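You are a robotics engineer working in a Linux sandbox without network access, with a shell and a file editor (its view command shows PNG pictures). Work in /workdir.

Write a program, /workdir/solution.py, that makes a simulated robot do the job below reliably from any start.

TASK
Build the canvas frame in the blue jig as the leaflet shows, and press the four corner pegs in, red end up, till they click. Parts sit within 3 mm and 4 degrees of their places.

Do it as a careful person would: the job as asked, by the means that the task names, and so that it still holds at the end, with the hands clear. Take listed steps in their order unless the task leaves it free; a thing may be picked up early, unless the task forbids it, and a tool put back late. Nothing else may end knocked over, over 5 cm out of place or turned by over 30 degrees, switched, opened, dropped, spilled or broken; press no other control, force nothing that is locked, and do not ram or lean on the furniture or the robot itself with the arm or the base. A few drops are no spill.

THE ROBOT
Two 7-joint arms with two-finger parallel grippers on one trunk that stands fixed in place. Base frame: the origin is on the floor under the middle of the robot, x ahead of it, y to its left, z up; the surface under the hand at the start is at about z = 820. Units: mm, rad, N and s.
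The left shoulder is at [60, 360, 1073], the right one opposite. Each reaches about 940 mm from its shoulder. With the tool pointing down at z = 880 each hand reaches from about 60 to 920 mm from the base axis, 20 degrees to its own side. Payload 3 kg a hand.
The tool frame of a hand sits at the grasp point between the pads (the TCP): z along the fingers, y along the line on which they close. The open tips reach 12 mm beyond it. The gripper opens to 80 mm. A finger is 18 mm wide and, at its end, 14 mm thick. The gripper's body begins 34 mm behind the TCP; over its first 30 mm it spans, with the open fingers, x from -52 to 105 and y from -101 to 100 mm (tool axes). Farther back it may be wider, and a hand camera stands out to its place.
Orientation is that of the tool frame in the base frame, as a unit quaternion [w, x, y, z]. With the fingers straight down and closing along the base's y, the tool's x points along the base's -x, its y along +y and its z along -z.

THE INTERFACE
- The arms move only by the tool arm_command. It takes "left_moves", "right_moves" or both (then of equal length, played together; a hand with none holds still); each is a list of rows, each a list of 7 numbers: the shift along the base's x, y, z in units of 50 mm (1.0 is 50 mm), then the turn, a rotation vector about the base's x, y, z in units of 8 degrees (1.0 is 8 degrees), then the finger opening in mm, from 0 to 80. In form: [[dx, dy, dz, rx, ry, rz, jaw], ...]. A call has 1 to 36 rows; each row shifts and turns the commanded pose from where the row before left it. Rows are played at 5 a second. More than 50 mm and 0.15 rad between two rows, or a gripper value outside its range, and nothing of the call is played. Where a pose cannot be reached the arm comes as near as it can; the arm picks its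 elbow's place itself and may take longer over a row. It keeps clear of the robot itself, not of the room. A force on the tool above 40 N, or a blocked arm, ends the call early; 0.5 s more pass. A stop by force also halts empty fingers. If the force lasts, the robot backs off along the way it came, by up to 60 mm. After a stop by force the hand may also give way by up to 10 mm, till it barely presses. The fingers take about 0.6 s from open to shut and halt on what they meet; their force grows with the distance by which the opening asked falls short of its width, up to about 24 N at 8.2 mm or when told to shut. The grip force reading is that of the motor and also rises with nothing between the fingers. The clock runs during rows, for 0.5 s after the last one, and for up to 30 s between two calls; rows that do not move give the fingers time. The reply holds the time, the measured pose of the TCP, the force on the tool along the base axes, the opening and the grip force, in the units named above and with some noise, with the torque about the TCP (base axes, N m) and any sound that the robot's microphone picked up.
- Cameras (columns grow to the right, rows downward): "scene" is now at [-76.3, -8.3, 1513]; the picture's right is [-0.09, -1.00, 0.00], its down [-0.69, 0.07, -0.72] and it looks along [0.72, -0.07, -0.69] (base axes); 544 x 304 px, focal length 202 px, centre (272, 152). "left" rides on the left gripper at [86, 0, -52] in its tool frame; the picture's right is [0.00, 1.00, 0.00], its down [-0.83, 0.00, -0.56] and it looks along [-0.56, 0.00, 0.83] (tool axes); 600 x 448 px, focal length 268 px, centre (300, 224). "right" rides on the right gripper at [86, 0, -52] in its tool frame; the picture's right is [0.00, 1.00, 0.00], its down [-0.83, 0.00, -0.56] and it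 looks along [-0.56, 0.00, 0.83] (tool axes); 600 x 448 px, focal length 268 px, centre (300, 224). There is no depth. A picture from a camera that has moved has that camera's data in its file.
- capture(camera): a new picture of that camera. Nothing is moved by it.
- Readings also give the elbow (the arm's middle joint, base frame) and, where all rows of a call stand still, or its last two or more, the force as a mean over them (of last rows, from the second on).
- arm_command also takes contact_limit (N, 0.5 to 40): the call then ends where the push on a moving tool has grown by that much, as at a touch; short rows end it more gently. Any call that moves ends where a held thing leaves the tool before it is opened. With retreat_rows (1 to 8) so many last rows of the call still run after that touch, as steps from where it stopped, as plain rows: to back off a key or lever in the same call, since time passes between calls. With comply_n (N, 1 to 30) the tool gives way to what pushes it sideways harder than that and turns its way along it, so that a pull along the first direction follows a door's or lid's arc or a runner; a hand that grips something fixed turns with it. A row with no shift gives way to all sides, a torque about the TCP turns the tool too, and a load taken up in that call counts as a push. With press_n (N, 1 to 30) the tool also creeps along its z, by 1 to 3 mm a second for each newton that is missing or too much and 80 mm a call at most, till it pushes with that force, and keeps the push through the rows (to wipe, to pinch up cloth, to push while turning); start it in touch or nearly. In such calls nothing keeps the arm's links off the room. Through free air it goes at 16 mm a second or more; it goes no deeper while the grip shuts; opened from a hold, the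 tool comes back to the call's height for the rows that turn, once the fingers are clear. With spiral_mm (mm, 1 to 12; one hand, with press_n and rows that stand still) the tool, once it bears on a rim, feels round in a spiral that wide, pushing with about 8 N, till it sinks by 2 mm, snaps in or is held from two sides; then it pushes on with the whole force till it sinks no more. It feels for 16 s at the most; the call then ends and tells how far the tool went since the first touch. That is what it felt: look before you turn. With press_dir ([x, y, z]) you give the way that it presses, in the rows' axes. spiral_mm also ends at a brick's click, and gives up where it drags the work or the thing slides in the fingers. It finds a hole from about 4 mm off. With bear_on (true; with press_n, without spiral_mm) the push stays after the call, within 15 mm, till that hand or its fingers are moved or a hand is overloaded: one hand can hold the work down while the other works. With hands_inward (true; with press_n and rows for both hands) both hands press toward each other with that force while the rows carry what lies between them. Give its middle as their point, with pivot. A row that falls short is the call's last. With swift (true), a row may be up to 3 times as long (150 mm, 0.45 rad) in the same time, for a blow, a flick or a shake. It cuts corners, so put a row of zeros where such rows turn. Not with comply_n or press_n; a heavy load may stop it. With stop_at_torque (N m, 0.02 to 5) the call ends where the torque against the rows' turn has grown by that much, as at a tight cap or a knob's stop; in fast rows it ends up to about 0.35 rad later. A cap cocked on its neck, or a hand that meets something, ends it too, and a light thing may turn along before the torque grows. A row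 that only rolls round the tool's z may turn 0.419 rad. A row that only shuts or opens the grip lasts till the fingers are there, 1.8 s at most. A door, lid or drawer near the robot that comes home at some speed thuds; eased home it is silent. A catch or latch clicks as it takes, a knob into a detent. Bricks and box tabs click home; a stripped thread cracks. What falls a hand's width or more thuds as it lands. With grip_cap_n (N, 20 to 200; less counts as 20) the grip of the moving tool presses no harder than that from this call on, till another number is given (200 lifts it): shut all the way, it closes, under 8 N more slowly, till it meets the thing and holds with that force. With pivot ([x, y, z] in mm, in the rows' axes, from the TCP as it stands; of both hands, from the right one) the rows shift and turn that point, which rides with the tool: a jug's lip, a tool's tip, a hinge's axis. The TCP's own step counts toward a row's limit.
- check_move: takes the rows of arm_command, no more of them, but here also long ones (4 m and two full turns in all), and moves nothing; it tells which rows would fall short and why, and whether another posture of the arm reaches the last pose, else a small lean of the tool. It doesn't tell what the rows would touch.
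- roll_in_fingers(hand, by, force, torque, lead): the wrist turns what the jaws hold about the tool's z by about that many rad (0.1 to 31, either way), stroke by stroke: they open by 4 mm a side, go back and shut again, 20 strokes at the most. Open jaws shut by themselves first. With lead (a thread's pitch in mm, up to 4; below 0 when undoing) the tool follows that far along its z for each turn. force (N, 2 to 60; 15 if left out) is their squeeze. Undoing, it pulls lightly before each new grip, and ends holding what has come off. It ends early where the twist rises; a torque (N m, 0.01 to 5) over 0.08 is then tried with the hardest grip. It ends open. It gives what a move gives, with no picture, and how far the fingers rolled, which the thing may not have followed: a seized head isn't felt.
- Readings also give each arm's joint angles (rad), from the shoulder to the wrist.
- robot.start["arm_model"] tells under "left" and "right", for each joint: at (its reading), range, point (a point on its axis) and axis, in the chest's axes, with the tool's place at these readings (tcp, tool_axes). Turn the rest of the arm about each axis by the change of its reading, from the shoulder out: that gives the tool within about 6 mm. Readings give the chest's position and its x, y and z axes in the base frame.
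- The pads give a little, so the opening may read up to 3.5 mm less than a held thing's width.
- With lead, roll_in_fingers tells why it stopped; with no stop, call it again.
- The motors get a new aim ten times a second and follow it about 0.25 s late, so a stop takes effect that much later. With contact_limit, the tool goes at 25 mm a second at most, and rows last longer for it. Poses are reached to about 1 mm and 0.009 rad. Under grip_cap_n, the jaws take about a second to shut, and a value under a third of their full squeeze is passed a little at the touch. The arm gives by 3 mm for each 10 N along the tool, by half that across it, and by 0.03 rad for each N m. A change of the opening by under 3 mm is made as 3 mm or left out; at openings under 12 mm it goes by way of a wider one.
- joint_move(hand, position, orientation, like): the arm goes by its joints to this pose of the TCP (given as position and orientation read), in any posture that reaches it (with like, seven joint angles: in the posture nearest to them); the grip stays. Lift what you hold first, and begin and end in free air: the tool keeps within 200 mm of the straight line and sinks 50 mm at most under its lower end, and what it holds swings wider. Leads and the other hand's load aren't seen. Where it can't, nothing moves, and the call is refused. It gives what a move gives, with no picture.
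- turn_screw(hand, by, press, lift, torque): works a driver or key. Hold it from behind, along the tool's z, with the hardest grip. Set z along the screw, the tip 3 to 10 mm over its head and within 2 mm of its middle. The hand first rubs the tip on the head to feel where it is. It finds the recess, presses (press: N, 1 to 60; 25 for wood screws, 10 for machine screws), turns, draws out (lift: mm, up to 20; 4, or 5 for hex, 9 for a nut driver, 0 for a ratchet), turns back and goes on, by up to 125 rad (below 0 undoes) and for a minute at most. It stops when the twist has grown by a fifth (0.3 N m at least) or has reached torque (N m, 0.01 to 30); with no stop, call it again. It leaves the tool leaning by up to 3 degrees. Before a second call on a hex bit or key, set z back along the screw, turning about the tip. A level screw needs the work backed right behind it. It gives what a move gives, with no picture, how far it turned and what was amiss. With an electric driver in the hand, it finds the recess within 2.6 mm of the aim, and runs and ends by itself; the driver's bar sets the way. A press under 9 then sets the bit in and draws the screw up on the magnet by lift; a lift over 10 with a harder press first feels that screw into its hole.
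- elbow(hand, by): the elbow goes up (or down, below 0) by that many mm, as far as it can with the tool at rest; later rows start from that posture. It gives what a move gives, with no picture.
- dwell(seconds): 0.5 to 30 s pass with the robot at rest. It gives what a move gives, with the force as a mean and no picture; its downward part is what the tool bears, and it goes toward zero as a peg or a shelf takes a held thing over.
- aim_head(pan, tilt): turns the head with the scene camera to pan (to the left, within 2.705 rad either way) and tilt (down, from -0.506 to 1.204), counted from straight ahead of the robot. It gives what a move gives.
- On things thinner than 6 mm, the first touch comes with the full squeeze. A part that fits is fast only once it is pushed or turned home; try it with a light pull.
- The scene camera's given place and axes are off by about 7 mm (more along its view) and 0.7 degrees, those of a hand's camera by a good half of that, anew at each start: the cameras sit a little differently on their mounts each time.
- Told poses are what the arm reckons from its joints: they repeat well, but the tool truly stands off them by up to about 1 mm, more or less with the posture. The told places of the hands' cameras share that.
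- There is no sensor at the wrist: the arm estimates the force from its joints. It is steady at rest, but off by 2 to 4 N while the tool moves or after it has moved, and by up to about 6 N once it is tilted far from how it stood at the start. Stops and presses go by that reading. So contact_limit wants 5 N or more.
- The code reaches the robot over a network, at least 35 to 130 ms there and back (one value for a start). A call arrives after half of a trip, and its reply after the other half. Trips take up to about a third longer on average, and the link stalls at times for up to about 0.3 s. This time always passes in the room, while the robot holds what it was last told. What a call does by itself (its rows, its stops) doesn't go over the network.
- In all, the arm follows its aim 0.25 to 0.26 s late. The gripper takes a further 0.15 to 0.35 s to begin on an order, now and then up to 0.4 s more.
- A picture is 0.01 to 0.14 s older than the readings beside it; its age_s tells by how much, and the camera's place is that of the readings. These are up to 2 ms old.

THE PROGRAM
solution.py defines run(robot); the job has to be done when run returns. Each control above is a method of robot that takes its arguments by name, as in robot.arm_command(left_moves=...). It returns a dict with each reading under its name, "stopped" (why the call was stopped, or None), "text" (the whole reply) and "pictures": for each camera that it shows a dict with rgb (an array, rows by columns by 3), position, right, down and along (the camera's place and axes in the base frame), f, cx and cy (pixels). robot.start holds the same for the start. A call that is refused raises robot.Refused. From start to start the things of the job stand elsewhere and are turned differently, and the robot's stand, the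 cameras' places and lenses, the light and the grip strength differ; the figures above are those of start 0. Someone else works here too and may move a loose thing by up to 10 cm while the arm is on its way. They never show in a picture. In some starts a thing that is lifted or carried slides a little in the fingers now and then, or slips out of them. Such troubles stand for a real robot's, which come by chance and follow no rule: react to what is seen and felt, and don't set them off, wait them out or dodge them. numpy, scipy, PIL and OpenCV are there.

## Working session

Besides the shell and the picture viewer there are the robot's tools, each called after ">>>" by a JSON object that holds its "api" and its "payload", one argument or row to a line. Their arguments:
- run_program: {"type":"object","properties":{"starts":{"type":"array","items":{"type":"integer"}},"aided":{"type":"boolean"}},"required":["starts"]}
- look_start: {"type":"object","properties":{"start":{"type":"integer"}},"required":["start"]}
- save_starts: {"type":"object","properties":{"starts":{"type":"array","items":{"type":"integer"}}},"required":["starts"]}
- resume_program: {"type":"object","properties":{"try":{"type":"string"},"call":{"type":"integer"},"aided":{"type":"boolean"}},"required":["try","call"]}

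Start 0 reads:
time: 0.0
left_position: [649.9, 200.5, 1185.9]
left_orientation: [0.0, 0.0, 1.0, 0.001]
left_force: [0.0, 0.0, 0.0]
left_wrist_torque: [0.0, 0.0, 0.0]
left_gripper_width: 80.1
left_grip_force: 0.1
left_joint angles: [0.195, 0.157, 0.075, 1.573, -0.014, 1.412, 0.272]
left_elbow: [187.1, 328.1, 1372.0]
right_position: [535.4, -239.4, 1180.0]
right_orientation: [0.001, -0.001, 1.0, 0.0]
right_force: [0.0, 0.0, 0.0]
right_wrist_torque: [0.0, 0.0, 0.0]
right_gripper_width: 80.1
right_grip_force: 0.1
right_joint angles: [0.099, -0.227, 0.134, 2.039, 0.031, 1.326, 0.222]
right_elbow: [66.9, -348.0, 1399.0]
chest position: [0.1, 0.0, 1073.0]
chest axes: [[1.0, 0.0, 0.0], [0.0, 1.0, 0.0], [0.0, 0.0, 1.0]]
head pan, tilt: [-0.094, 0.766]
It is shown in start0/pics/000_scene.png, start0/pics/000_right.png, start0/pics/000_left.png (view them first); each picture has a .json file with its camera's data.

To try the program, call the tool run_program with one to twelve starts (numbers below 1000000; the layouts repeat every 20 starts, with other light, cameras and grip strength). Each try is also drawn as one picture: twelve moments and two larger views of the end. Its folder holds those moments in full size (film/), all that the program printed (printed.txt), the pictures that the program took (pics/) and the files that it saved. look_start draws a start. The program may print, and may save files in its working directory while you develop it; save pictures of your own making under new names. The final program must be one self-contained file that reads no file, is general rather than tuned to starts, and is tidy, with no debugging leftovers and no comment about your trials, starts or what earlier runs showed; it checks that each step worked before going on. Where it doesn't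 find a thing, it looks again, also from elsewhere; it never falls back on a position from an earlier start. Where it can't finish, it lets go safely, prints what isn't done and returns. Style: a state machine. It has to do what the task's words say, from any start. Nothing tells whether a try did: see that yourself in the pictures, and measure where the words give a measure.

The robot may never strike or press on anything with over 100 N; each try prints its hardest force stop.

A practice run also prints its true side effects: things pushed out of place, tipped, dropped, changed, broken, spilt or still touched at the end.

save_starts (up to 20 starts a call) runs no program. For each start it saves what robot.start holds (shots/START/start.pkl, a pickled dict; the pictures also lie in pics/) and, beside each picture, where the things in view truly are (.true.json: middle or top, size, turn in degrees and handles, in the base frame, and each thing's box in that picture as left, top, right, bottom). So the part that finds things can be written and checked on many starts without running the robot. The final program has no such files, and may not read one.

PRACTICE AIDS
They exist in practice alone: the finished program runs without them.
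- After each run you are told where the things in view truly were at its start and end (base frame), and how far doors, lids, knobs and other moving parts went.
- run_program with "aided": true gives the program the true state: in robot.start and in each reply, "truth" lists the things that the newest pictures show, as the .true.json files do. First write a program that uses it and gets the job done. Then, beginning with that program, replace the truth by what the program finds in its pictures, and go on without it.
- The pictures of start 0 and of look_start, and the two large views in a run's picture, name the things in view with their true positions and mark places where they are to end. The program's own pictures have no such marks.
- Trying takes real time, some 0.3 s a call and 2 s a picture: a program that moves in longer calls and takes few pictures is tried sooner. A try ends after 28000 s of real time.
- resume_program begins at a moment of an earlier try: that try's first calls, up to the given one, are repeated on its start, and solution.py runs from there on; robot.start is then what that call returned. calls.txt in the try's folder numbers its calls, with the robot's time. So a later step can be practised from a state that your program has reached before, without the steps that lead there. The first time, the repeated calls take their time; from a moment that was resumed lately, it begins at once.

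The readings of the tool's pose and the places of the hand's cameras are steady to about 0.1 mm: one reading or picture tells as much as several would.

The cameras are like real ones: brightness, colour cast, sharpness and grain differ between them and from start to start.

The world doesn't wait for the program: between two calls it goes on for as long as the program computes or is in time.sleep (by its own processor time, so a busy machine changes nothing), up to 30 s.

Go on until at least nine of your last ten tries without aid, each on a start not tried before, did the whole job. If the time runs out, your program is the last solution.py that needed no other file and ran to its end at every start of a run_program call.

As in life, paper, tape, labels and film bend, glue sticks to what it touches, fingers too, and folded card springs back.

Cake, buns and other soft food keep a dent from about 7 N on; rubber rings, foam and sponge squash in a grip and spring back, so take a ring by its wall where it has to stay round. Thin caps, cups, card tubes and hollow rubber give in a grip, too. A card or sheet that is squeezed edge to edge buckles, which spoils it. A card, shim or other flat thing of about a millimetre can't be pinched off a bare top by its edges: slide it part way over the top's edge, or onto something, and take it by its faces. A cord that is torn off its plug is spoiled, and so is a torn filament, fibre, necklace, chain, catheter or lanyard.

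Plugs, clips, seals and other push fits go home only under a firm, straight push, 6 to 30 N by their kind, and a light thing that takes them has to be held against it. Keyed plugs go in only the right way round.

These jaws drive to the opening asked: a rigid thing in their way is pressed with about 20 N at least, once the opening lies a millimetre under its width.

```bash
cd /workdir; ls -laR . | head -50; cat start0/pics/*.json
```

```text
.:
total 16
drwxr-xr-x  4 agent agent 4096 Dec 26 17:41 .
drwxr-xr-x 22 root  root  4096 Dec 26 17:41 ..
drwxr-xr-x  2 agent agent 4096 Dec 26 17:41 pics
drwxr-xr-x  3 agent agent 4096 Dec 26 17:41 start0

./pics:
total 8
drwxr-xr-x 2 agent agent 4096 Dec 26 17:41 .
drwxr-xr-x 4 agent agent 4096 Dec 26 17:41 ..

./start0:
total 12
drwxr-xr-x 3 agent agent 4096 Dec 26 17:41 .
drwxr-xr-x 4 agent agent 4096 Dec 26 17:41 ..
drwxr-xr-x 2 agent agent 4096 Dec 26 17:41 pics

./start0/pics:
total 1076
drwxr-xr-x 2 agent agent   4096 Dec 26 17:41 .
drwxr-xr-x 3 agent agent   4096 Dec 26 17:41 ..
-rw-r--r-- 1 agent agent    191 Jan  1  1970 000_left.json
-rw-r--r-- 1 agent agent 431515 Jan  1  1970 000_left.png
-rw-r--r-- 1 agent agent    196 Jan  1  1970 000_right.json
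-rw-r--r-- 1 agent agent 411993 Jan  1  1970 000_right.png
-rw-r--r-- 1 agent agent    196 Jan  1  1970 000_scene.json
-rw-r--r-- 1 agent agent 231224 Jan  1  1970 000_scene.png
{"position": [563.7, 200.2, 1238.4], "right": [-0.0003, 1.0, -0.0002], "down": [0.8273, 0.0003, 0.5618], "along": [0.5618, 0.0, -0.8273], "f": 268.1, "cx": 300.0, "cy": 224.0, "age_s": 0.036}{"position": [448.6, -240.7, 1232.0], "right": [-0.0008, 1.0, -0.0011], "down": [0.8267, 0.0013, 0.5628], "along": [0.5628, -0.0005, -0.8267], "f": 268.1, "cx": 300.0, "cy": 224.0, "age_s": 0.042}{"position": [-76.3, -8.3, 1513.0], "right": [-0.0941, -0.9956, 0.0], "down": [-0.6902, 0.0653, -0.7207], "along": [0.7175, -0.0678, -0.6932], "f": 201.5, "cx": 272.0, "cy": 152.0, "age_s": 0.048}
```

View /workdir/start0/pics/000_scene.png

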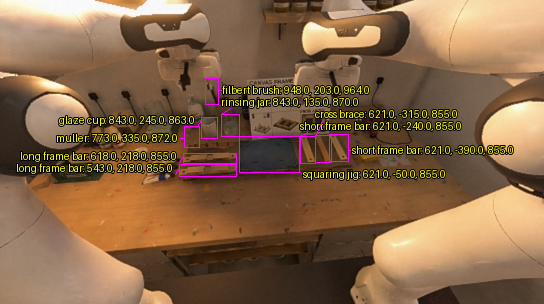

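View /workdir/start0/pics/000_right.png

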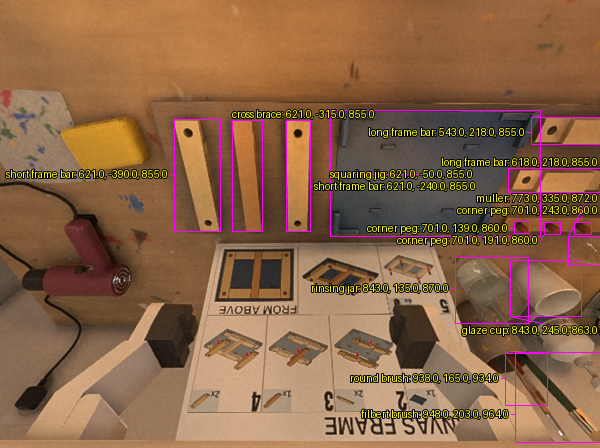

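View /workdir/start0/pics/000_left.png

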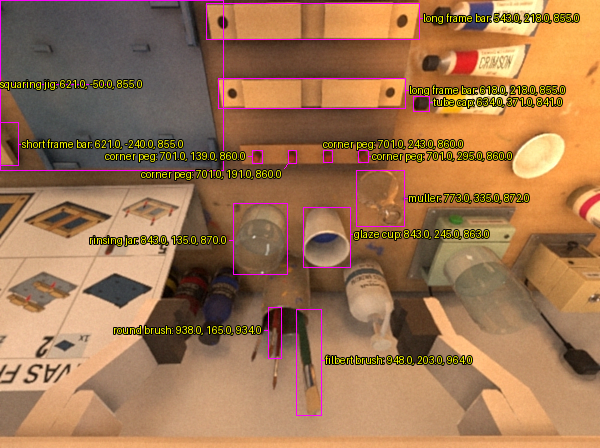

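>>> {"api": "save_starts", "payload": {
  "starts": [0,1,2,3,4,5,6,7,8,9,10,11,12,13,14,15,16,17,18,19]
}}

```text
shots/0: start.pkl, pics/000_scene.true.json, pics/000_right.true.json, pics/000_left.true.json
shots/1: start.pkl, pics/000_scene.true.json, pics/000_right.true.json, pics/000_left.true.json
shots/2: start.pkl, pics/000_scene.true.json, pics/000_right.true.json, pics/000_left.true.json
shots/3: start.pkl, pics/000_scene.true.json, pics/000_right.true.json, pics/000_left.true.json
shots/4: start.pkl, pics/000_scene.true.json, pics/000_right.true.json, pics/000_left.true.json
shots/5: start.pkl, pics/000_scene.true.json, pics/000_right.true.json, pics/000_left.true.json
shots/6: start.pkl, pics/000_scene.true.json, pics/000_right.true.json, pics/000_left.true.json
shots/7: start.pkl, pics/000_scene.true.json, pics/000_right.true.json, pics/000_left.true.json
shots/8: start.pkl, pics/000_scene.true.json, pics/000_right.true.json, pics/000_left.true.json
shots/9: start.pkl, pics/000_scene.true.json, pics/000_right.true.json, pics/000_left.true.json
shots/10: start.pkl, pics/000_scene.true.json, pics/000_right.true.json, pics/000_left.true.json
shots/11: start.pkl, pics/000_scene.true.json, pics/000_right.true.json, pics/000_left.true.json
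shots/12: start.pkl, pics/000_scene.true.json, pics/000_right.true.json, pics/000_left.true.json
shots/13: start.pkl, pics/000_scene.true.json, pics/000_right.true.json, pics/000_left.true.json
shots/14: start.pkl, pics/000_scene.true.json, pics/000_right.true.json, pics/000_left.true.json
shots/15: start.pkl, pics/000_scene.true.json, pics/000_right.true.json, pics/000_left.true.json
shots/16: start.pkl, pics/000_scene.true.json, pics/000_right.true.json, pics/000_left.true.json
shots/17: start.pkl, pics/000_scene.true.json, pics/000_right.true.json, pics/000_left.true.json
shots/18: start.pkl, pics/000_scene.true.json, pics/000_right.true.json, pics/000_left.true.json
shots/19: start.pkl, pics/000_scene.true.json, pics/000_right.true.json, pics/000_left.true.json
```

```bash
cd /workdir; ls -R shots | head -40; nproc; free -g; python3 -c "import cv2, scipy, numpy; print(cv2.__version__, scipy.__version__, numpy.__version__)"; pip list 2>/dev/null | head -50
```

```text
shots:
0
1
10
11
12
13
14
15
16
17
18
19
2
3
4
5
6
7
8
9

shots/0:
pics
start.pkl

shots/0/pics:
000_left.json
000_left.png
000_left.true.json
000_right.json
000_right.png
000_right.true.json
000_scene.json
000_scene.png
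000_scene.true.json

shots/1:
pics
start.pkl
2
               total        used        free      shared  buff/cache   available
Mem:               3           0           3           0           0           3
Swap:              0           0           0
4.12.0 1.16.1 2.3.5
```

```bash
cd /workdir; cat shots/0/pics/000_right.true.json; echo; cat shots/0/pics/000_left.true.json; echo;  cat shots/0/pics/000_scene.true.json; python3 -c "
import pickle
d=pickle.load(open('shots/0/start.pkl','rb'))
for k,v in d.items():
    if k=='pictures':
        for c,p in v.items(): print(c,{a:(b.shape if hasattr(b,'shape') and a=='rgb' else b) for a,b in p.items()})
    else: print(k,v)
"
```

```text
{"time_s": 0.0, "things": [{"name": "squaring jig", "centre": [621.0, -50.0, 855.0], "size": [264.0, 204.0, 19.0], "yaw": -90.0, "tilt": 0, "foot_top_z": [846.0, 865.0], "box": [330, 110, 540, 236]}, {"name": "long frame bar", "centre": [543.0, 218.0, 855.0], "size": [240.0, 32.0, 18.0], "yaw": -90.0, "tilt": 0, "foot_top_z": [846.0, 864.0], "box": [531, 117, 600, 144]}, {"name": "short frame bar", "centre": [621.0, -240.0, 855.0], "size": [180.0, 32.0, 18.0], "yaw": 0.0, "tilt": 0, "foot_top_z": [846.0, 864.0], "box": [286, 120, 310, 231]}, {"name": "long frame bar", "centre": [618.0, 218.0, 855.0], "size": [240.0, 32.0, 18.0], "yaw": -90.0, "tilt": 0, "foot_top_z": [846.0, 864.0], "box": [508, 168, 600, 192]}, {"name": "short frame bar", "centre": [621.0, -390.0, 855.0], "size": [180.0, 32.0, 18.0], "yaw": 0.0, "tilt": 0, "foot_top_z": [846.0, 864.0], "box": [174, 119, 220, 231]}, {"name": "cross brace", "centre": [621.0, -315.0, 855.0], "size": [180.0, 26.0, 18.0], "yaw": 0.0, "tilt": 0, "foot_top_z": [846.0, 864.0], "box": [232, 120, 262, 231]}, {"name": "corner peg", "centre": [701.0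, 295.0, 860.0], "size": [12.0, 12.0, 28.0], "yaw": -90.0, "tilt": 0, "foot_top_z": [846.0, 874.0]}, {"name": "corner peg", "centre": [701.0, 243.0, 860.0], "size": [12.0, 12.0, 28.0], "yaw": -90.0, "tilt": 0, "foot_top_z": [846.0, 874.0], "box": [574, 222, 591, 234]}, {"name": "corner peg", "centre": [701.0, 191.0, 860.0], "size": [12.0, 12.0, 28.0], "yaw": -90.0, "tilt": 0, "foot_top_z": [846.0, 874.0], "box": [544, 222, 560, 234]}, {"name": "corner peg", "centre": [701.0, 139.0, 860.0], "size": [12.0, 12.0, 28.0], "yaw": -90.0, "tilt": 0, "foot_top_z": [846.0, 874.0], "box": [514, 221, 529, 233]}, {"name": "filbert brush", "centre": [948.0, 203.0, 964.0], "size": [20.0, 10.0, 280.0], "yaw": 126.0, "tilt": 172, "foot_top_z": [824.0, 1104.0], "box": [515, 352, 600, 442]}, {"name": "muller", "centre": [773.0, 335.0, 872.0], "size": [70.0, 70.0, 104.0], "yaw": -90.0, "tilt": 0, "foot_top_z": [820.0, 924.0], "box": [568, 236, 600, 265]}, {"name": "round brush", "centre": [938.0, 165.0, 934.0], "size": [8.0, 7.0, 220.0], "yaw": -162.0, "tilt": 171, "foot_top_z": [825.0, 1043.0], "box": [505, 353, 547, 405]}, {"name": "glaze cup", "centre": [843.0, 245.0, 863.0], "size": [76.0, 76.0, 85.0], "yaw": -90.0, "tilt": 0, "foot_top_z": [820.0, 905.0], "box": [510, 260, 581, 316]}, {"name": "rinsing jar", "centre": [843.0, 135.0, 870.0], "size": [84.0, 84.0, 100.0], "yaw": -90.0, "tilt": 0, "foot_top_z": [820.0, 920.0], "box": [455, 257, 528, 323]}, {"name": "tube cap", "centre": [634.0, 371.0, 841.0], "size": [19.0, 19.0, 14.0], "yaw": 91.0, "tilt": 81, "foot_top_z": [831.0, 852.0]}]}
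{"time_s": 0.0, "things": [{"name": "squaring jig", "centre": [621.0, -50.0, 855.0], "size": [264.0, 204.0, 19.0], "yaw": -90.0, "tilt": 0, "foot_top_z": [846.0, 865.0], "box": [0, 0, 223, 170]}, {"name": "long frame bar", "centre": [543.0, 218.0, 855.0], "size": [240.0, 32.0, 18.0], "yaw": -90.0, "tilt": 0, "foot_top_z": [846.0, 864.0], "box": [206, 3, 419, 39]}, {"name": "short frame bar", "centre": [621.0, -240.0, 855.0], "size": [180.0, 32.0, 18.0], "yaw": 0.0, "tilt": 0, "foot_top_z": [846.0, 864.0], "box": [0, 122, 18, 165]}, {"name": "long frame bar", "centre": [618.0, 218.0, 855.0], "size": [240.0, 32.0, 18.0], "yaw": -90.0, "tilt": 0, "foot_top_z": [846.0, 864.0], "box": [218, 78, 405, 108]}, {"name": "short frame bar", "centre": [621.0, -390.0, 855.0], "size": [180.0, 32.0, 18.0], "yaw": 0.0, "tilt": 0, "foot_top_z": [846.0, 864.0]}, {"name": "cross brace", "centre": [621.0, -315.0, 855.0], "size": [180.0, 26.0, 18.0], "yaw": 0.0, "tilt": 0, "foot_top_z": [846.0, 864.0]}, {"name": "corner peg", "centre": [701.0, 295.0, 860.0], "size": [12.0, 12.0, 28.0], "yaw": -90.0, "tilt": 0, "foot_top_z": [846.0, 874.0], "box": [358, 150, 368, 162]}, {"name": "corner peg", "centre": [701.0, 243.0, 860.0], "size": [12.0, 12.0, 28.0], "yaw": -90.0, "tilt": 0, "foot_top_z": [846.0, 874.0], "box": [323, 150, 332, 162]}, {"name": "corner peg", "centre": [701.0, 191.0, 860.0], "size": [12.0, 12.0, 28.0], "yaw": -90.0, "tilt": 0, "foot_top_z": [846.0, 874.0], "box": [288, 150, 296, 163]}, {"name": "corner peg", "centre": [701.0, 139.0, 860.0], "size": [12.0, 12.0, 28.0], "yaw": -90.0, "tilt": 0, "foot_top_z": [846.0, 874.0], "box": [252, 150, 262, 163]}, {"name": "filbert brush", "centre": [948.0, 203.0, 964.0], "size": [20.0, 10.0, 280.0], "yaw": 126.0, "tilt": 172, "foot_top_z":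 [824.0, 1104.0], "box": [296, 309, 321, 415]}, {"name": "muller", "centre": [773.0, 335.0, 872.0], "size": [70.0, 70.0, 104.0], "yaw": -90.0, "tilt": 0, "foot_top_z": [820.0, 924.0], "box": [356, 170, 404, 226]}, {"name": "round brush", "centre": [938.0, 165.0, 934.0], "size": [8.0, 7.0, 220.0], "yaw": -162.0, "tilt": 171, "foot_top_z": [825.0, 1043.0], "box": [268, 307, 281, 358]}, {"name": "glaze cup", "centre": [843.0, 245.0, 863.0], "size": [76.0, 76.0, 85.0], "yaw": -90.0, "tilt": 0, "foot_top_z": [820.0, 905.0], "box": [303, 207, 350, 267]}, {"name": "rinsing jar", "centre": [843.0, 135.0, 870.0], "size": [84.0, 84.0, 100.0], "yaw": -90.0, "tilt": 0, "foot_top_z": [820.0, 920.0], "box": [233, 203, 287, 274]}, {"name": "tube cap", "centre": [634.0, 371.0, 841.0], "size": [19.0, 19.0, 14.0], "yaw": 91.0, "tilt": 81, "foot_top_z": [831.0, 852.0], "box": [413, 96, 429, 111]}]}
{"time_s": 0.0, "things": [{"name": "squaring jig", "centre": [621.0, -50.0, 855.0], "size": [264.0, 204.0, 19.0], "yaw": -90.0, "tilt": 0, "foot_top_z": [846.0, 865.0], "box": [239, 136, 299, 172]}, {"name": "long frame bar", "centre": [543.0, 218.0, 855.0], "size": [240.0, 32.0, 18.0], "yaw": -90.0, "tilt": 0, "foot_top_z": [846.0, 864.0], "box": [179, 164, 236, 176]}, {"name": "short frame bar", "centre": [621.0, -240.0, 855.0], "size": [180.0, 32.0, 18.0], "yaw": 0.0, "tilt": 0, "foot_top_z": [846.0, 864.0], "box": [300, 136, 315, 163]}, {"name": "long frame bar", "centre": [618.0, 218.0, 855.0], "size": [240.0, 32.0, 18.0], "yaw": -90.0, "tilt": 0, "foot_top_z": [846.0, 864.0], "box": [183, 153, 236, 163]}, {"name": "short frame bar", "centre": [621.0, -390.0, 855.0], "size": [180.0, 32.0, 18.0], "yaw": 0.0, "tilt": 0, "foot_top_z": [846.0, 864.0], "box": [329, 134, 348, 161]}, {"name": "cross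 brace", "centre": [621.0, -315.0, 855.0], "size": [180.0, 26.0, 18.0], "yaw": 0.0, "tilt": 0, "foot_top_z": [846.0, 864.0], "box": [315, 135, 331, 162]}, {"name": "corner peg", "centre": [701.0, 295.0, 860.0], "size": [12.0, 12.0, 28.0], "yaw": -90.0, "tilt": 0, "foot_top_z": [846.0, 874.0]}, {"name": "corner peg", "centre": [701.0, 243.0, 860.0], "size": [12.0, 12.0, 28.0], "yaw": -90.0, "tilt": 0, "foot_top_z": [846.0, 874.0]}, {"name": "corner peg", "centre": [701.0, 191.0, 860.0], "size": [12.0, 12.0, 28.0], "yaw": -90.0, "tilt": 0, "foot_top_z": [846.0, 874.0]}, {"name": "corner peg", "centre": [701.0, 139.0, 860.0], "size": [12.0, 12.0, 28.0], "yaw": -90.0, "tilt": 0, "foot_top_z": [846.0, 874.0]}, {"name": "filbert brush", "centre": [948.0, 203.0, 964.0], "size": [20.0, 10.0, 280.0], "yaw": 126.0, "tilt": 172, "foot_top_z": [824.0, 1104.0], "box": [205, 78, 218, 104]}, {"name": "muller", "centre": [773.0, 335.0, 872.0], "size": [70.0, 70.0, 104.0], "yaw": -90.0, "tilt": 0, "foot_top_z": [820.0, 924.0], "box": [184, 126, 199, 147]}, {"name": "round brush", "centre": [938.0, 165.0, 934.0], "size": [8.0, 7.0, 220.0], "yaw": -162.0, "tilt": 171, "foot_top_z": [825.0, 1043.0]}, {"name": "glaze cup", "centre": [843.0, 245.0, 863.0], "size": [76.0, 76.0, 85.0], "yaw": -90.0, "tilt": 0, "foot_top_z": [820.0, 905.0], "box": [201, 117, 217, 138]}, {"name": "rinsing jar", "centre": [843.0, 135.0, 870.0], "size": [84.0, 84.0, 100.0], "yaw": -90.0, "tilt": 0, "foot_top_z": [820.0, 920.0], "box": [221, 114, 239, 136]}, {"name": "tube cap", "centre": [634.0, 371.0, 841.0], "size": [19.0, 19.0, 14.0], "yaw": 91.0, "tilt": 81, "foot_top_z": [831.0, 852.0]}]}stopped None
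text time: 0.0
left_position: [649.9, 200.5, 1185.9]
left_orientation: [0.0, 0.0, 1.0, 0.001]
left_force: [0.0, 0.0, 0.0]
left_wrist_torque: [0.0, 0.0, 0.0]
left_gripper_width: 80.1
left_grip_force: 0.1
left_joint angles: [0.195, 0.157, 0.075, 1.573, -0.014, 1.412, 0.272]
left_elbow: [187.1, 328.1, 1372.0]
right_position: [535.4, -239.4, 1180.0]
right_orientation: [0.001, -0.001, 1.0, 0.0]
right_force: [0.0, 0.0, 0.0]
right_wrist_torque: [0.0, 0.0, 0.0]
right_gripper_width: 80.1
right_grip_force: 0.1
right_joint angles: [0.099, -0.227, 0.134, 2.039, 0.031, 1.326, 0.222]
right_elbow: [66.9, -348.0, 1399.0]
chest position: [0.1, 0.0, 1073.0]
chest axes: [[1.0, 0.0, 0.0], [0.0, 1.0, 0.0], [0.0, 0.0, 1.0]]
head pan, tilt: [-0.094, 0.766]
time 0.0
left_position [649.9, 200.5, 1185.9]
left_orientation [0.0, 0.0, 1.0, 0.001]
left_force [0.0, 0.0, 0.0]
left_wrist_torque [0.0, 0.0, 0.0]
left_gripper_width 80.1
left_grip_force 0.1
left_joint angles [0.195, 0.157, 0.075, 1.573, -0.014, 1.412, 0.272]
left_elbow [187.1, 328.1, 1372.0]
right_position [535.4, -239.4, 1180.0]
right_orientation [0.001, -0.001, 1.0, 0.0]
right_force [0.0, 0.0, 0.0]
right_wrist_torque [0.0, 0.0, 0.0]
right_gripper_width 80.1
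right_grip_force 0.1
right_joint angles [0.099, -0.227, 0.134, 2.039, 0.031, 1.326, 0.222]
right_elbow [66.9, -348.0, 1399.0]
chest position [0.1, 0.0, 1073.0]
chest axes [[1.0, 0.0, 0.0], [0.0, 1.0, 0.0], [0.0, 0.0, 1.0]]
head pan, tilt [-0.094, 0.766]
scene {'position': array([ -76.3,   -8.3, 1513. ]), 'right': array([-0.0941, -0.9956,  0.    ]), 'down': array([-0.6902,  0.0653, -0.7207]), 'along': array([ 0.7175, -0.0678, -0.6932]), 'f': 201.5, 'cx': 272.0, 'cy': 152.0, 'age_s': 0.048, 'rgb': (304, 544, 3)}
right {'position': array([ 448.6, -240.7, 1232. ]), 'right': array([-8.0e-04,  1.0e+00, -1.1e-03]), 'down': array([0.8267, 0.0013, 0.5628]), 'along': array([ 5.628e-01, -5.000e-04, -8.267e-01]), 'f': 268.1, 'cx': 300.0, 'cy': 224.0, 'age_s': 0.042, 'rgb': (448, 600, 3)}
left {'position': array([ 563.7,  200.2, 1238.4]), 'right': array([-3.e-04,  1.e+00, -2.e-04]), 'down': array([8.273e-01, 3.000e-04, 5.618e-01]), 'along': array([ 0.5618,  0.    , -0.8273]), 'f': 268.1, 'cx': 300.0, 'cy': 224.0, 'age_s': 0.036, 'rgb': (448, 600, 3)}
arm_model {'left': {'at': [0.19548, 0.15795, 0.07575, 1.57237, -0.01309, 1.41267, 0.27245], 'range': [[-2.86234, 2.86234], [-1.72788, 1.72788], [-2.86234, 2.86234], [0.10472, 3.03687], [-2.86234, 2.86234], [-0.57596, 3.12414], [-3.64774, 2.07694]], 'point': [[60.0, 360.0, 0.0], [60.0, 360.0, 0.0], [108.7, 350.4, 312.1], [187.2, 328.4, 299.1], [565.3, 224.0, 319.8], [565.3, 224.0, 319.8], [650.0, 200.4, 212.7]], 'axis': [[0.0, 0.0, -1.0], [0.1942, 0.981, 0.0], [-0.1543, 0.0305, -0.9876], [0.267, 0.9636, -0.0119], [-0.951, 0.2654, 0.1583], [0.269, 0.9631, 0.0011], [0.0005, -0.0013, 1.0]], 'slides': [False, False, False, False, False, False, False], 'tcp': [649.9, 200.6, 112.7], 'tool_axes': [[-1.0, -0.0002, 0.0005], [-0.0002, 1.0, 0.0013],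 [-0.0005, 0.0013, -1.0]]}, 'right': {'at': [0.10018, -0.22759, 0.13387, 2.03924, 0.03107, 1.32697, 0.22218], 'range': [[-2.86234, 2.86234], [-1.72788, 1.72788], [-2.86234, 2.86234], [0.10472, 3.03687], [-2.86234, 2.86234], [-0.57596, 3.12414], [-3.64774, 2.07694]], 'point': [[60.0, -360.0, 0.0], [60.0, -360.0, 0.0], [-10.9, -367.1, 307.9], [67.2, -348.2, 326.3], [449.5, -258.8, 314.0], [449.5, -258.8, 314.0], [535.4, -239.3, 207.1]], 'axis': [[0.0, 0.0, 1.0], [-0.1001, 0.995, 0.0], [-0.2244, -0.0226, 0.9742], [-0.2285, 0.9731, -0.0301], [0.9466, 0.2149, -0.2405], [-0.2214, 0.9752, 0.0], [0.001, 0.0002, -1.0]], 'slides': [False, False, False, False, False, False, False], 'tcp': [535.5, -239.3, 107.1], 'tool_axes': [[-1.0, -0.001, -0.001], [-0.001, 1.0, 0.0002], [0.001, 0.0002, -1.0]]}}
```

```bash
cd /workdir; python3 -c "
import json,pickle
for s in range(20):
    T={}
    for c in ['scene','left','right']:
        for t in json.load(open(f'shots/{s}/pics/000_{c}.true.json'))['things']:
            T[(t['name'],tuple(t['centre']))]=t
    d=pickle.load(open(f'shots/{s}/start.pkl','rb'))
    print('==',s,d['left_position'],d['right_position'],d['head pan, tilt'], d['pictures']['left']['f'],d['chest position'])
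    for k,t in sorted(T.items()):
        if any(w in k[0] for w in ['jig','bar','brace','peg']): print('   ',k[0],t['centre'],t['size'],t['yaw'],t['tilt'])
    print('    others:',[(k[0],k[1]) for k in sorted(T) if not any(w in k[0] for w in ['jig','bar','brace','peg'])])
"

```

```text
== 0 [649.9, 200.5, 1185.9] [535.4, -239.4, 1180.0] [-0.094, 0.766] 268.1 [0.1, 0.0, 1073.0]
    corner peg [701.0, 139.0, 860.0] [12.0, 12.0, 28.0] -90.0 0
    corner peg [701.0, 191.0, 860.0] [12.0, 12.0, 28.0] -90.0 0
    corner peg [701.0, 243.0, 860.0] [12.0, 12.0, 28.0] -90.0 0
    corner peg [701.0, 295.0, 860.0] [12.0, 12.0, 28.0] -90.0 0
    cross brace [621.0, -315.0, 855.0] [180.0, 26.0, 18.0] 0.0 0
    long frame bar [543.0, 218.0, 855.0] [240.0, 32.0, 18.0] -90.0 0
    long frame bar [618.0, 218.0, 855.0] [240.0, 32.0, 18.0] -90.0 0
    short frame bar [621.0, -390.0, 855.0] [180.0, 32.0, 18.0] 0.0 0
    short frame bar [621.0, -240.0, 855.0] [180.0, 32.0, 18.0] 0.0 0
    squaring jig [621.0, -50.0, 855.0] [264.0, 204.0, 19.0] -90.0 0
    others: [('filbert brush', (948.0, 203.0, 964.0)), ('glaze cup', (843.0, 245.0, 863.0)), ('muller', (773.0, 335.0, 872.0)), ('rinsing jar', (843.0, 135.0, 870.0)), ('round brush', (938.0, 165.0, 934.0)), ('tube cap', (634.0, 371.0, 841.0))]
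== 1 [505.6, 200.4, 1139.8] [584.8, -330.0, 1175.7] [-0.113, 0.806] 268.1 [-0.1, 0.1, 1073.0]
    corner peg [651.0, 139.0, 860.0] [12.0, 12.0, 28.0] -90.0 0
    corner peg [651.0, 191.0, 860.0] [12.0, 12.0, 28.0] -90.0 0
    corner peg [651.0, 243.0, 860.0] [12.0, 12.0, 28.0] -90.0 0
    corner peg [651.0, 295.0, 860.0] [12.0, 12.0, 28.0] -90.0 0
    cross brace [571.0, -315.0, 855.0] [180.0, 26.0, 18.0] 0.0 0
    long frame bar [493.0, 218.0, 855.0] [240.0, 32.0, 18.0] -90.0 0
    long frame bar [568.0, 218.0, 855.0] [240.0, 32.0, 18.0] -90.0 0
    short frame bar [571.0, -390.0, 855.0] [180.0, 32.0, 18.0] 0.0 0
    short frame bar [571.0, -240.0, 855.0] [180.0, 32.0, 18.0] 0.0 0
    squaring jig [571.0, -50.0, 855.0] [264.0, 204.0, 19.0] -90.0 0
    others: [('canvas frame leaflet', (796.0, -194.0, 963.0)), ('muller', (723.0, 335.0, 872.0)), ('paint tube', (488.0, 442.0, 831.0)), ('tube cap', (488.0, 371.0, 841.0)), ('tube cap', (536.0, 371.0, 841.0)), ('tube cap', (584.0, 371.0, 841.0))]Traceback (most recent call last):
  File "<string>", line 9, in <module>
    print('==',s,d['left_position'],d['right_position'],d['head pan, tilt'], d['pictures']['left']['f'],d['chest position'])
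                                                        ~^^^^^^^^^^^^^^^^^^
KeyError: 'head pan, tilt'
```

```bash
cd /workdir; mkdir -p view; python3 -c "
import pickle,numpy as np,cv2
for name,rng in [('a',range(0,10)),('b',range(10,20))]:
  rows=[]
  for s in rng:
    d=pickle.load(open(f'shots/{s}/start.pkl','rb'))
    rows.append(d['pictures']['scene']['rgb'])
  im=np.vstack([np.hstack(rows[i:i+2]) for i in range(0,10,2)])
  cv2.imwrite(f'view/scenes_{name}.png',im[:,:,::-1])
d=pickle.load(open('shots/0/start.pkl','rb'))
im=d['pictures']['right']['rgb']
im=cv2.resize(im[::-1,::-1],None,fx=2.5,fy=2.5,interpolation=cv2.INTER_CUBIC)
cv2.imwrite('view/r0.png',im[:,:,::-1])
"

```

```text
(no output)
```

```bash
cd /workdir; python3 -c "
import json,pickle
for s in range(20):
    T={}
    for c in ['scene','left','right']:
        for t in json.load(open(f'shots/{s}/pics/000_{c}.true.json'))['things']:
            T[(t['name'],tuple(t['centre']))]=t
    d=pickle.load(open(f'shots/{s}/start.pkl','rb'))
    print('==',s,d['left_position'],d['right_position'],d.get('head pan, tilt'), d['pictures']['left']['f'],d['pictures']['right']['f'],d['chest position'], d['left_orientation'],d['right_orientation'])
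    print('   ', '; '.join(f'{k[0][:6]} {[int(v) for v in t[\"centre\"]]} {int(t[\"yaw\"])}/{t[\"tilt\"]}' + (f' {[int(v) for v in t[\"size\"]]}' if 'peg' not in k[0] else '') for k,t in sorted(T.items()) if any(w in k[0] for w in ['jig','bar','brace','peg','leaf'])))
"

```

```text
== 0 [649.9, 200.5, 1185.9] [535.4, -239.4, 1180.0] [-0.094, 0.766] 268.1 268.1 [0.1, 0.0, 1073.0] [0.0, 0.0, 1.0, 0.001] [0.001, -0.001, 1.0, 0.0]
    corner [701, 139, 860] -90/0; corner [701, 191, 860] -90/0; corner [701, 243, 860] -90/0; corner [701, 295, 860] -90/0; cross  [621, -315, 855] 0/0 [180, 26, 18]; long f [543, 218, 855] -90/0 [240, 32, 18]; long f [618, 218, 855] -90/0 [240, 32, 18]; short  [621, -390, 855] 0/0 [180, 32, 18]; short  [621, -240, 855] 0/0 [180, 32, 18]; squari [621, -50, 855] -90/0 [264, 204, 19]
== 1 [505.6, 200.4, 1139.8] [584.8, -330.0, 1175.7] [-0.113, 0.806] 268.1 268.1 [-0.1, 0.1, 1073.0] [0.0, 0.0, 1.0, 0.0] [0.0, 0.0, 1.0, 0.0]
    canvas [796, -194, 963] -88/0 [420, 145, 287]; corner [651, 139, 860] -90/0; corner [651, 191, 860] -90/0; corner [651, 243, 860] -90/0; corner [651, 295, 860] -90/0; cross  [571, -315, 855] 0/0 [180, 26, 18]; long f [493, 218, 855] -90/0 [240, 32, 18]; long f [568, 218, 855] -90/0 [240, 32, 18]; short  [571, -390, 855] 0/0 [180, 32, 18]; short  [571, -240, 855] 0/0 [180, 32, 18]; squari [571, -50, 855] -90/0 [264, 204, 19]
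== 2 [489.6, 220.4, 1183.9] [603.4, -224.0, 1126.3] None 268.1 268.1 [0.0, 0.0, 1073.0] [0.0, 0.0, 1.0, 0.0] [0.0, 0.0, 1.0, 0.0]
    canvas [848, -89, 963] -87/0 [420, 145, 287]; corner [701, 239, 860] -90/0; corner [701, 291, 860] -90/0; corner [701, 343, 860] -90/0; corner [701, 395, 860] -90/0; cross  [621, -215, 855] 0/0 [180, 26, 18]; long f [543, 318, 855] -90/0 [240, 32, 18]; long f [618, 318, 855] -90/0 [240, 32, 18]; short  [621, -290, 855] 0/0 [180, 32, 18]; short  [621, -140, 855] 0/0 [180, 32, 18]; squari [621, 50, 855] -90/0 [264, 204, 19]
== 3 [515.7, 117.7, 1168.5] [582.9, -358.1, 1144.4] None 268.1 268.1 [0.0, -0.0, 1072.9] [0.0, 0.0, 1.0, 0.0] [0.0, 0.0, 1.0, 0.0]
    canvas [778, -207, 963] -92/0 [420, 145, 287]; corner [651, 89, 860] -90/0; corner [651, 141, 860] -90/0; corner [651, 193, 860] -90/0; corner [651, 245, 860] -90/0; cross  [571, -365, 855] 0/0 [180, 26, 18]; long f [493, 168, 855] -90/0 [240, 32, 18]; long f [568, 168, 855] -90/0 [240, 32, 18]; short  [571, -440, 855] 0/0 [180, 32, 18]; short  [571, -290, 855] 0/0 [180, 32, 18]; squari [571, -100, 855] -90/0 [264, 204, 19]
== 4 [566.3, 186.0, 1142.3] [578.2, -324.1, 1105.3] None 268.1 268.1 [0.1, 0.1, 1073.0] [0.0, 0.0, 1.0, 0.0] [0.0, 0.0, 1.0, 0.0]
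    canvas [772, -256, 963] -89/0 [420, 145, 287]; corner [651, 89, 860] -90/0; corner [651, 141, 860] -90/0; corner [651, 193, 860] -90/0; corner [651, 245, 860] -90/0; cross  [571, -365, 855] 0/0 [180, 26, 18]; long f [493, 168, 855] -90/0 [240, 32, 18]; long f [568, 168, 855] -90/0 [240, 32, 18]; short  [571, -440, 855] 0/0 [180, 32, 18]; short  [571, -290, 855] 0/0 [180, 32, 18]; squari [571, -100, 855] -90/0 [264, 204, 19]
== 5 [661.9, 193.3, 1150.1] [556.1, -384.1, 1161.9] None 268.1 268.1 [-0.0, -0.1, 1073.3] [0.0, 0.0, 1.0, 0.0] [0.0, 0.0, 1.0, 0.0]
    corner [701, 39, 860] -90/0; corner [701, 91, 860] -90/0; corner [701, 143, 860] -90/0; corner [701, 195, 860] -90/0; cross  [621, -415, 855] 0/0 [180, 26, 18]; long f [543, 118, 855] -90/0 [240, 32, 18]; long f [618, 118, 855] -90/0 [240, 32, 18]; short  [621, -490, 855] 0/0 [180, 32, 18]; short  [621, -340, 855] 0/0 [180, 32, 18]; squari [621, -150, 855] -90/0 [264, 204, 19]
== 6 [608.2, 177.2, 1183.5] [548.4, -346.3, 1186.7] None 268.1 268.1 [0.1, -0.0, 1073.0] [0.0, 0.0, 1.0, 0.0] [0.001, -0.001, 1.0, 0.0]
    canvas [786, -196, 963] -94/0 [420, 145, 287]; corner [651, 139, 860] -90/0; corner [651, 191, 860] -90/0; corner [651, 243, 860] -90/0; corner [651, 295, 860] -90/0; cross  [571, -315, 855] 0/0 [180, 26, 18]; long f [493, 218, 855] -90/0 [240, 32, 18]; long f [568, 218, 855] -90/0 [240, 32, 18]; short  [571, -390, 855] 0/0 [180, 32, 18]; short  [571, -240, 855] 0/0 [180, 32, 18]; squari [571, -50, 855] -90/0 [264, 204, 19]
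== 7 [526.6, 224.2, 1141.4] [637.3, -289.2, 1175.8] None 268.1 268.1 [0.0, 0.1, 1073.0] [0.0, 0.0, 1.0, 0.0] [0.001, 0.001, 1.0, -0.001]
    canvas [801, -167, 963] -91/0 [420, 145, 287]; corner [651, 139, 860] -90/0; corner [651, 191, 860] -90/0; corner [651, 243, 860] -90/0; corner [651, 295, 860] -90/0; cross  [571, -315, 855] 0/0 [180, 26, 18]; long f [493, 218, 855] -90/0 [240, 32, 18]; long f [568, 218, 855] -90/0 [240, 32, 18]; short  [571, -390, 855] 0/0 [180, 32, 18]; short  [571, -240, 855] 0/0 [180, 32, 18]; squari [571, -50, 855] -90/0 [264, 204, 19]
== 8 [517.7, 151.8, 1168.1] [566.0, -307.8, 1112.8] [-0.188, 0.815] 268.1 268.1 [0.2, 0.0, 1073.1] [0.0, 0.0, 1.0, 0.0] [0.0, 0.0, 1.0, 0.001]
    canvas [771, -251, 963] -90/0 [420, 145, 287]; corner [651, 89, 860] -90/0; corner [651, 141, 860] -90/0; corner [651, 193, 860] -90/0; corner [651, 245, 860] -90/0; cross  [571, -365, 855] 0/0 [180, 26, 18]; long f [493, 168, 855] -90/0 [240, 32, 18]; long f [568, 168, 855] -90/0 [240, 32, 18]; short  [571, -440, 855] 0/0 [180, 32, 18]; short  [571, -290, 855] 0/0 [180, 32, 18]; squari [571, -100, 855] -90/0 [264, 204, 19]
== 9 [522.9, 184.3, 1144.7] [469.8, -243.1, 1187.9] None 268.1 268.1 [0.0, -0.0, 1072.8] [0.0, 0.001, 1.0, 0.0] [0.0, 0.0, 1.0, 0.0]
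    corner [651, 189, 860] -90/0; corner [651, 241, 860] -90/0; corner [651, 293, 860] -90/0; corner [651, 345, 860] -90/0; cross  [571, -265, 855] 0/0 [180, 26, 18]; long f [493, 268, 855] -90/0 [240, 32, 18]; long f [568, 268, 855] -90/0 [240, 32, 18]; short  [571, -340, 855] 0/0 [180, 32, 18]; short  [571, -190, 855] 0/0 [180, 32, 18]; squari [571, 0, 855] -90/0 [264, 204, 19]
== 10 [564.4, 154.5, 1158.9] [618.0, -295.7, 1085.4] [-0.119, 0.827] 268.1 268.1 [-0.1, -0.0, 1073.1] [0.0, 0.0, 1.0, 0.0] [-0.001, -0.001, 1.0, 0.001]
    canvas [793, -149, 963] -88/0 [420, 145, 287]; corner [651, 139, 860] -90/0; corner [651, 191, 860] -90/0; corner [651, 243, 860] -90/0; corner [651, 295, 860] -90/0; cross  [571, -315, 855] 0/0 [180, 26, 18]; long f [493, 218, 855] -90/0 [240, 32, 18]; long f [568, 218, 855] -90/0 [240, 32, 18]; short  [571, -390, 855] 0/0 [180, 32, 18]; short  [571, -240, 855] 0/0 [180, 32, 18]; squari [571, -50, 855] -90/0 [264, 204, 19]
== 11 [582.5, 256.0, 1101.7] [500.8, -278.4, 1173.5] None 268.1 268.1 [-0.1, 0.0, 1072.9] [0.0, 0.0, 1.0, 0.0] [0.0, 0.0, 1.0, 0.0]
    corner [651, 139, 860] -90/0; corner [651, 191, 860] -90/0; corner [651, 243, 860] -90/0; corner [651, 295, 860] -90/0; cross  [571, -315, 855] 0/0 [180, 26, 18]; long f [493, 218, 855] -90/0 [240, 32, 18]; long f [568, 218, 855] -90/0 [240, 32, 18]; short  [571, -390, 855] 0/0 [180, 32, 18]; short  [571, -240, 855] 0/0 [180, 32, 18]; squari [571, -50, 855] -90/0 [264, 204, 19]
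== 12 [466.2, 228.2, 1140.4] [545.5, -259.0, 1112.1] None 268.1 268.1 [0.2, -0.0, 1073.0] [0.0, 0.0, 1.0, 0.0] [0.001, 0.0, 1.0, 0.0]
    corner [751, 189, 860] -90/0; corner [751, 241, 860] -90/0; corner [751, 293, 860] -90/0; corner [751, 345, 860] -90/0; cross  [671, -265, 855] 0/0 [180, 26, 18]; long f [593, 268, 855] -90/0 [240, 32, 18]; long f [668, 268, 855] -90/0 [240, 32, 18]; short  [671, -340, 855] 0/0 [180, 32, 18]; short  [671, -190, 855] 0/0 [180, 32, 18]; squari [671, 0, 855] -90/0 [264, 204, 19]
== 13 [601.1, 279.2, 1172.4] [509.3, -183.0, 1087.4] None 268.1 268.1 [0.0, 0.1, 1073.1] [0.0, 0.0, 1.0, 0.0] [0.0, 0.0, 1.0, 0.0]
    canvas [780, -136, 963] -89/0 [420, 145, 287]; corner [651, 239, 860] -90/0; corner [651, 291, 860] -90/0; corner [651, 343, 860] -90/0; corner [651, 395, 860] -90/0; cross  [571, -215, 855] 0/0 [180, 26, 18]; long f [493, 318, 855] -90/0 [240, 32, 18]; long f [568, 318, 855] -90/0 [240, 32, 18]; short  [571, -290, 855] 0/0 [180, 32, 18]; short  [571, -140, 855] 0/0 [180, 32, 18]; squari [571, 50, 855] -90/0 [264, 204, 19]
== 14 [510.8, 89.6, 1186.3] [485.9, -326.7, 1172.6] None 268.1 268.1 [-0.2, -0.1, 1072.9] [0.002, 0.0, 1.0, 0.0] [0.0, 0.0, 1.0, 0.0]
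    canvas [851, -329, 963] -88/0 [420, 145, 287]; corner [701, 39, 860] -90/0; corner [701, 91, 860] -90/0; corner [701, 143, 860] -90/0; corner [701, 195, 860] -90/0; cross  [621, -415, 855] 0/0 [180, 26, 18]; long f [543, 118, 855] -90/0 [240, 32, 18]; long f [618, 118, 855] -90/0 [240, 32, 18]; short  [621, -490, 855] 0/0 [180, 32, 18]; short  [621, -340, 855] 0/0 [180, 32, 18]; squari [621, -150, 855] -90/0 [264, 204, 19]
== 15 [528.5, 270.1, 1103.4] [603.1, -185.2, 1129.5] None 268.1 268.1 [-0.1, -0.1, 1072.9] [0.0, 0.0, 1.0, 0.0] [0.0, 0.0, 1.0, 0.0]
    canvas [887, -76, 963] -91/0 [420, 145, 287]; corner [751, 239, 860] -90/0; corner [751, 291, 860] -90/0; corner [751, 343, 860] -90/0; corner [751, 395, 860] -90/0; cross  [671, -215, 855] 0/0 [180, 26, 18]; long f [593, 318, 855] -90/0 [240, 32, 18]; long f [668, 318, 855] -90/0 [240, 32, 18]; short  [671, -290, 855] 0/0 [180, 32, 18]; short  [671, -140, 855] 0/0 [180, 32, 18]; squari [671, 50, 855] -90/0 [264, 204, 19]
== 16 [334.6, 29.4, 1174.0] [572.4, -342.6, 1123.5] None 268.1 268.1 [0.0, 0.1, 1072.9] [0.0, 0.0, 1.0, 0.0] [-0.001, 0.001, 1.0, 0.0]
    canvas [795, -295, 963] -90/0 [420, 145, 287]; corner [651, 39, 860] -90/0; corner [651, 91, 860] -90/0; corner [651, 143, 860] -90/0; corner [651, 195, 860] -90/0; cross  [571, -415, 855] 0/0 [180, 26, 18]; long f [493, 118, 855] -90/0 [240, 32, 18]; long f [568, 118, 855] -90/0 [240, 32, 18]; short  [571, -490, 855] 0/0 [180, 32, 18]; short  [571, -340, 855] 0/0 [180, 32, 18]; squari [571, -150, 855] -90/0 [264, 204, 19]
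== 17 [659.4, 200.9, 1105.4] [594.8, -365.8, 1173.9] None 268.1 268.1 [0.1, -0.0, 1072.9] [0.0, -0.001, 1.0, 0.0] [0.0, 0.0, 1.0, 0.0]
    corner [651, 139, 860] -90/0; corner [651, 191, 860] -90/0; corner [651, 243, 860] -90/0; corner [651, 295, 860] -90/0; cross  [571, -315, 855] 0/0 [180, 26, 18]; long f [568, 218, 855] -90/0 [240, 32, 18]; short  [571, -390, 855] 0/0 [180, 32, 18]; short  [571, -240, 855] 0/0 [180, 32, 18]; squari [571, -50, 855] -90/0 [264, 204, 19]
== 18 [506.3, 184.3, 1085.2] [596.6, -240.9, 1145.2] None 268.1 268.1 [-0.0, -0.1, 1073.0] [0.0, 0.0, 1.0, 0.001] [0.0, 0.0, 1.0, 0.0]
    canvas [905, -152, 963] -91/0 [420, 145, 287]; corner [751, 189, 860] -90/0; corner [751, 241, 860] -90/0; corner [751, 293, 860] -90/0; corner [751, 345, 860] -90/0; cross  [671, -265, 855] 0/0 [180, 26, 18]; long f [593, 268, 855] -90/0 [240, 32, 18]; long f [668, 268, 855] -90/0 [240, 32, 18]; short  [671, -340, 855] 0/0 [180, 32, 18]; short  [671, -190, 855] 0/0 [180, 32, 18]; squari [671, 0, 855] -90/0 [264, 204, 19]
== 19 [535.4, 342.9, 1158.6] [540.9, -116.1, 1138.7] [0.035, 0.792] 268.1 268.1 [-0.0, -0.0, 1073.0] [0.0, 0.0, 1.0, 0.0] [0.0, 0.0, 1.0, 0.0]
    canvas [803, -106, 963] -90/0 [420, 145, 287]; corner [651, 239, 860] -90/0; corner [651, 291, 860] -90/0; corner [651, 343, 860] -90/0; corner [651, 395, 860] -90/0; cross  [571, -215, 855] 0/0 [180, 26, 18]; long f [493, 318, 855] -90/0 [240, 32, 18]; long f [568, 318, 855] -90/0 [240, 32, 18]; short  [571, -290, 855] 0/0 [180, 32, 18]; short  [571, -140, 855] 0/0 [180, 32, 18]; squari [571, 50, 855] -90/0 [264, 204, 19]
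```

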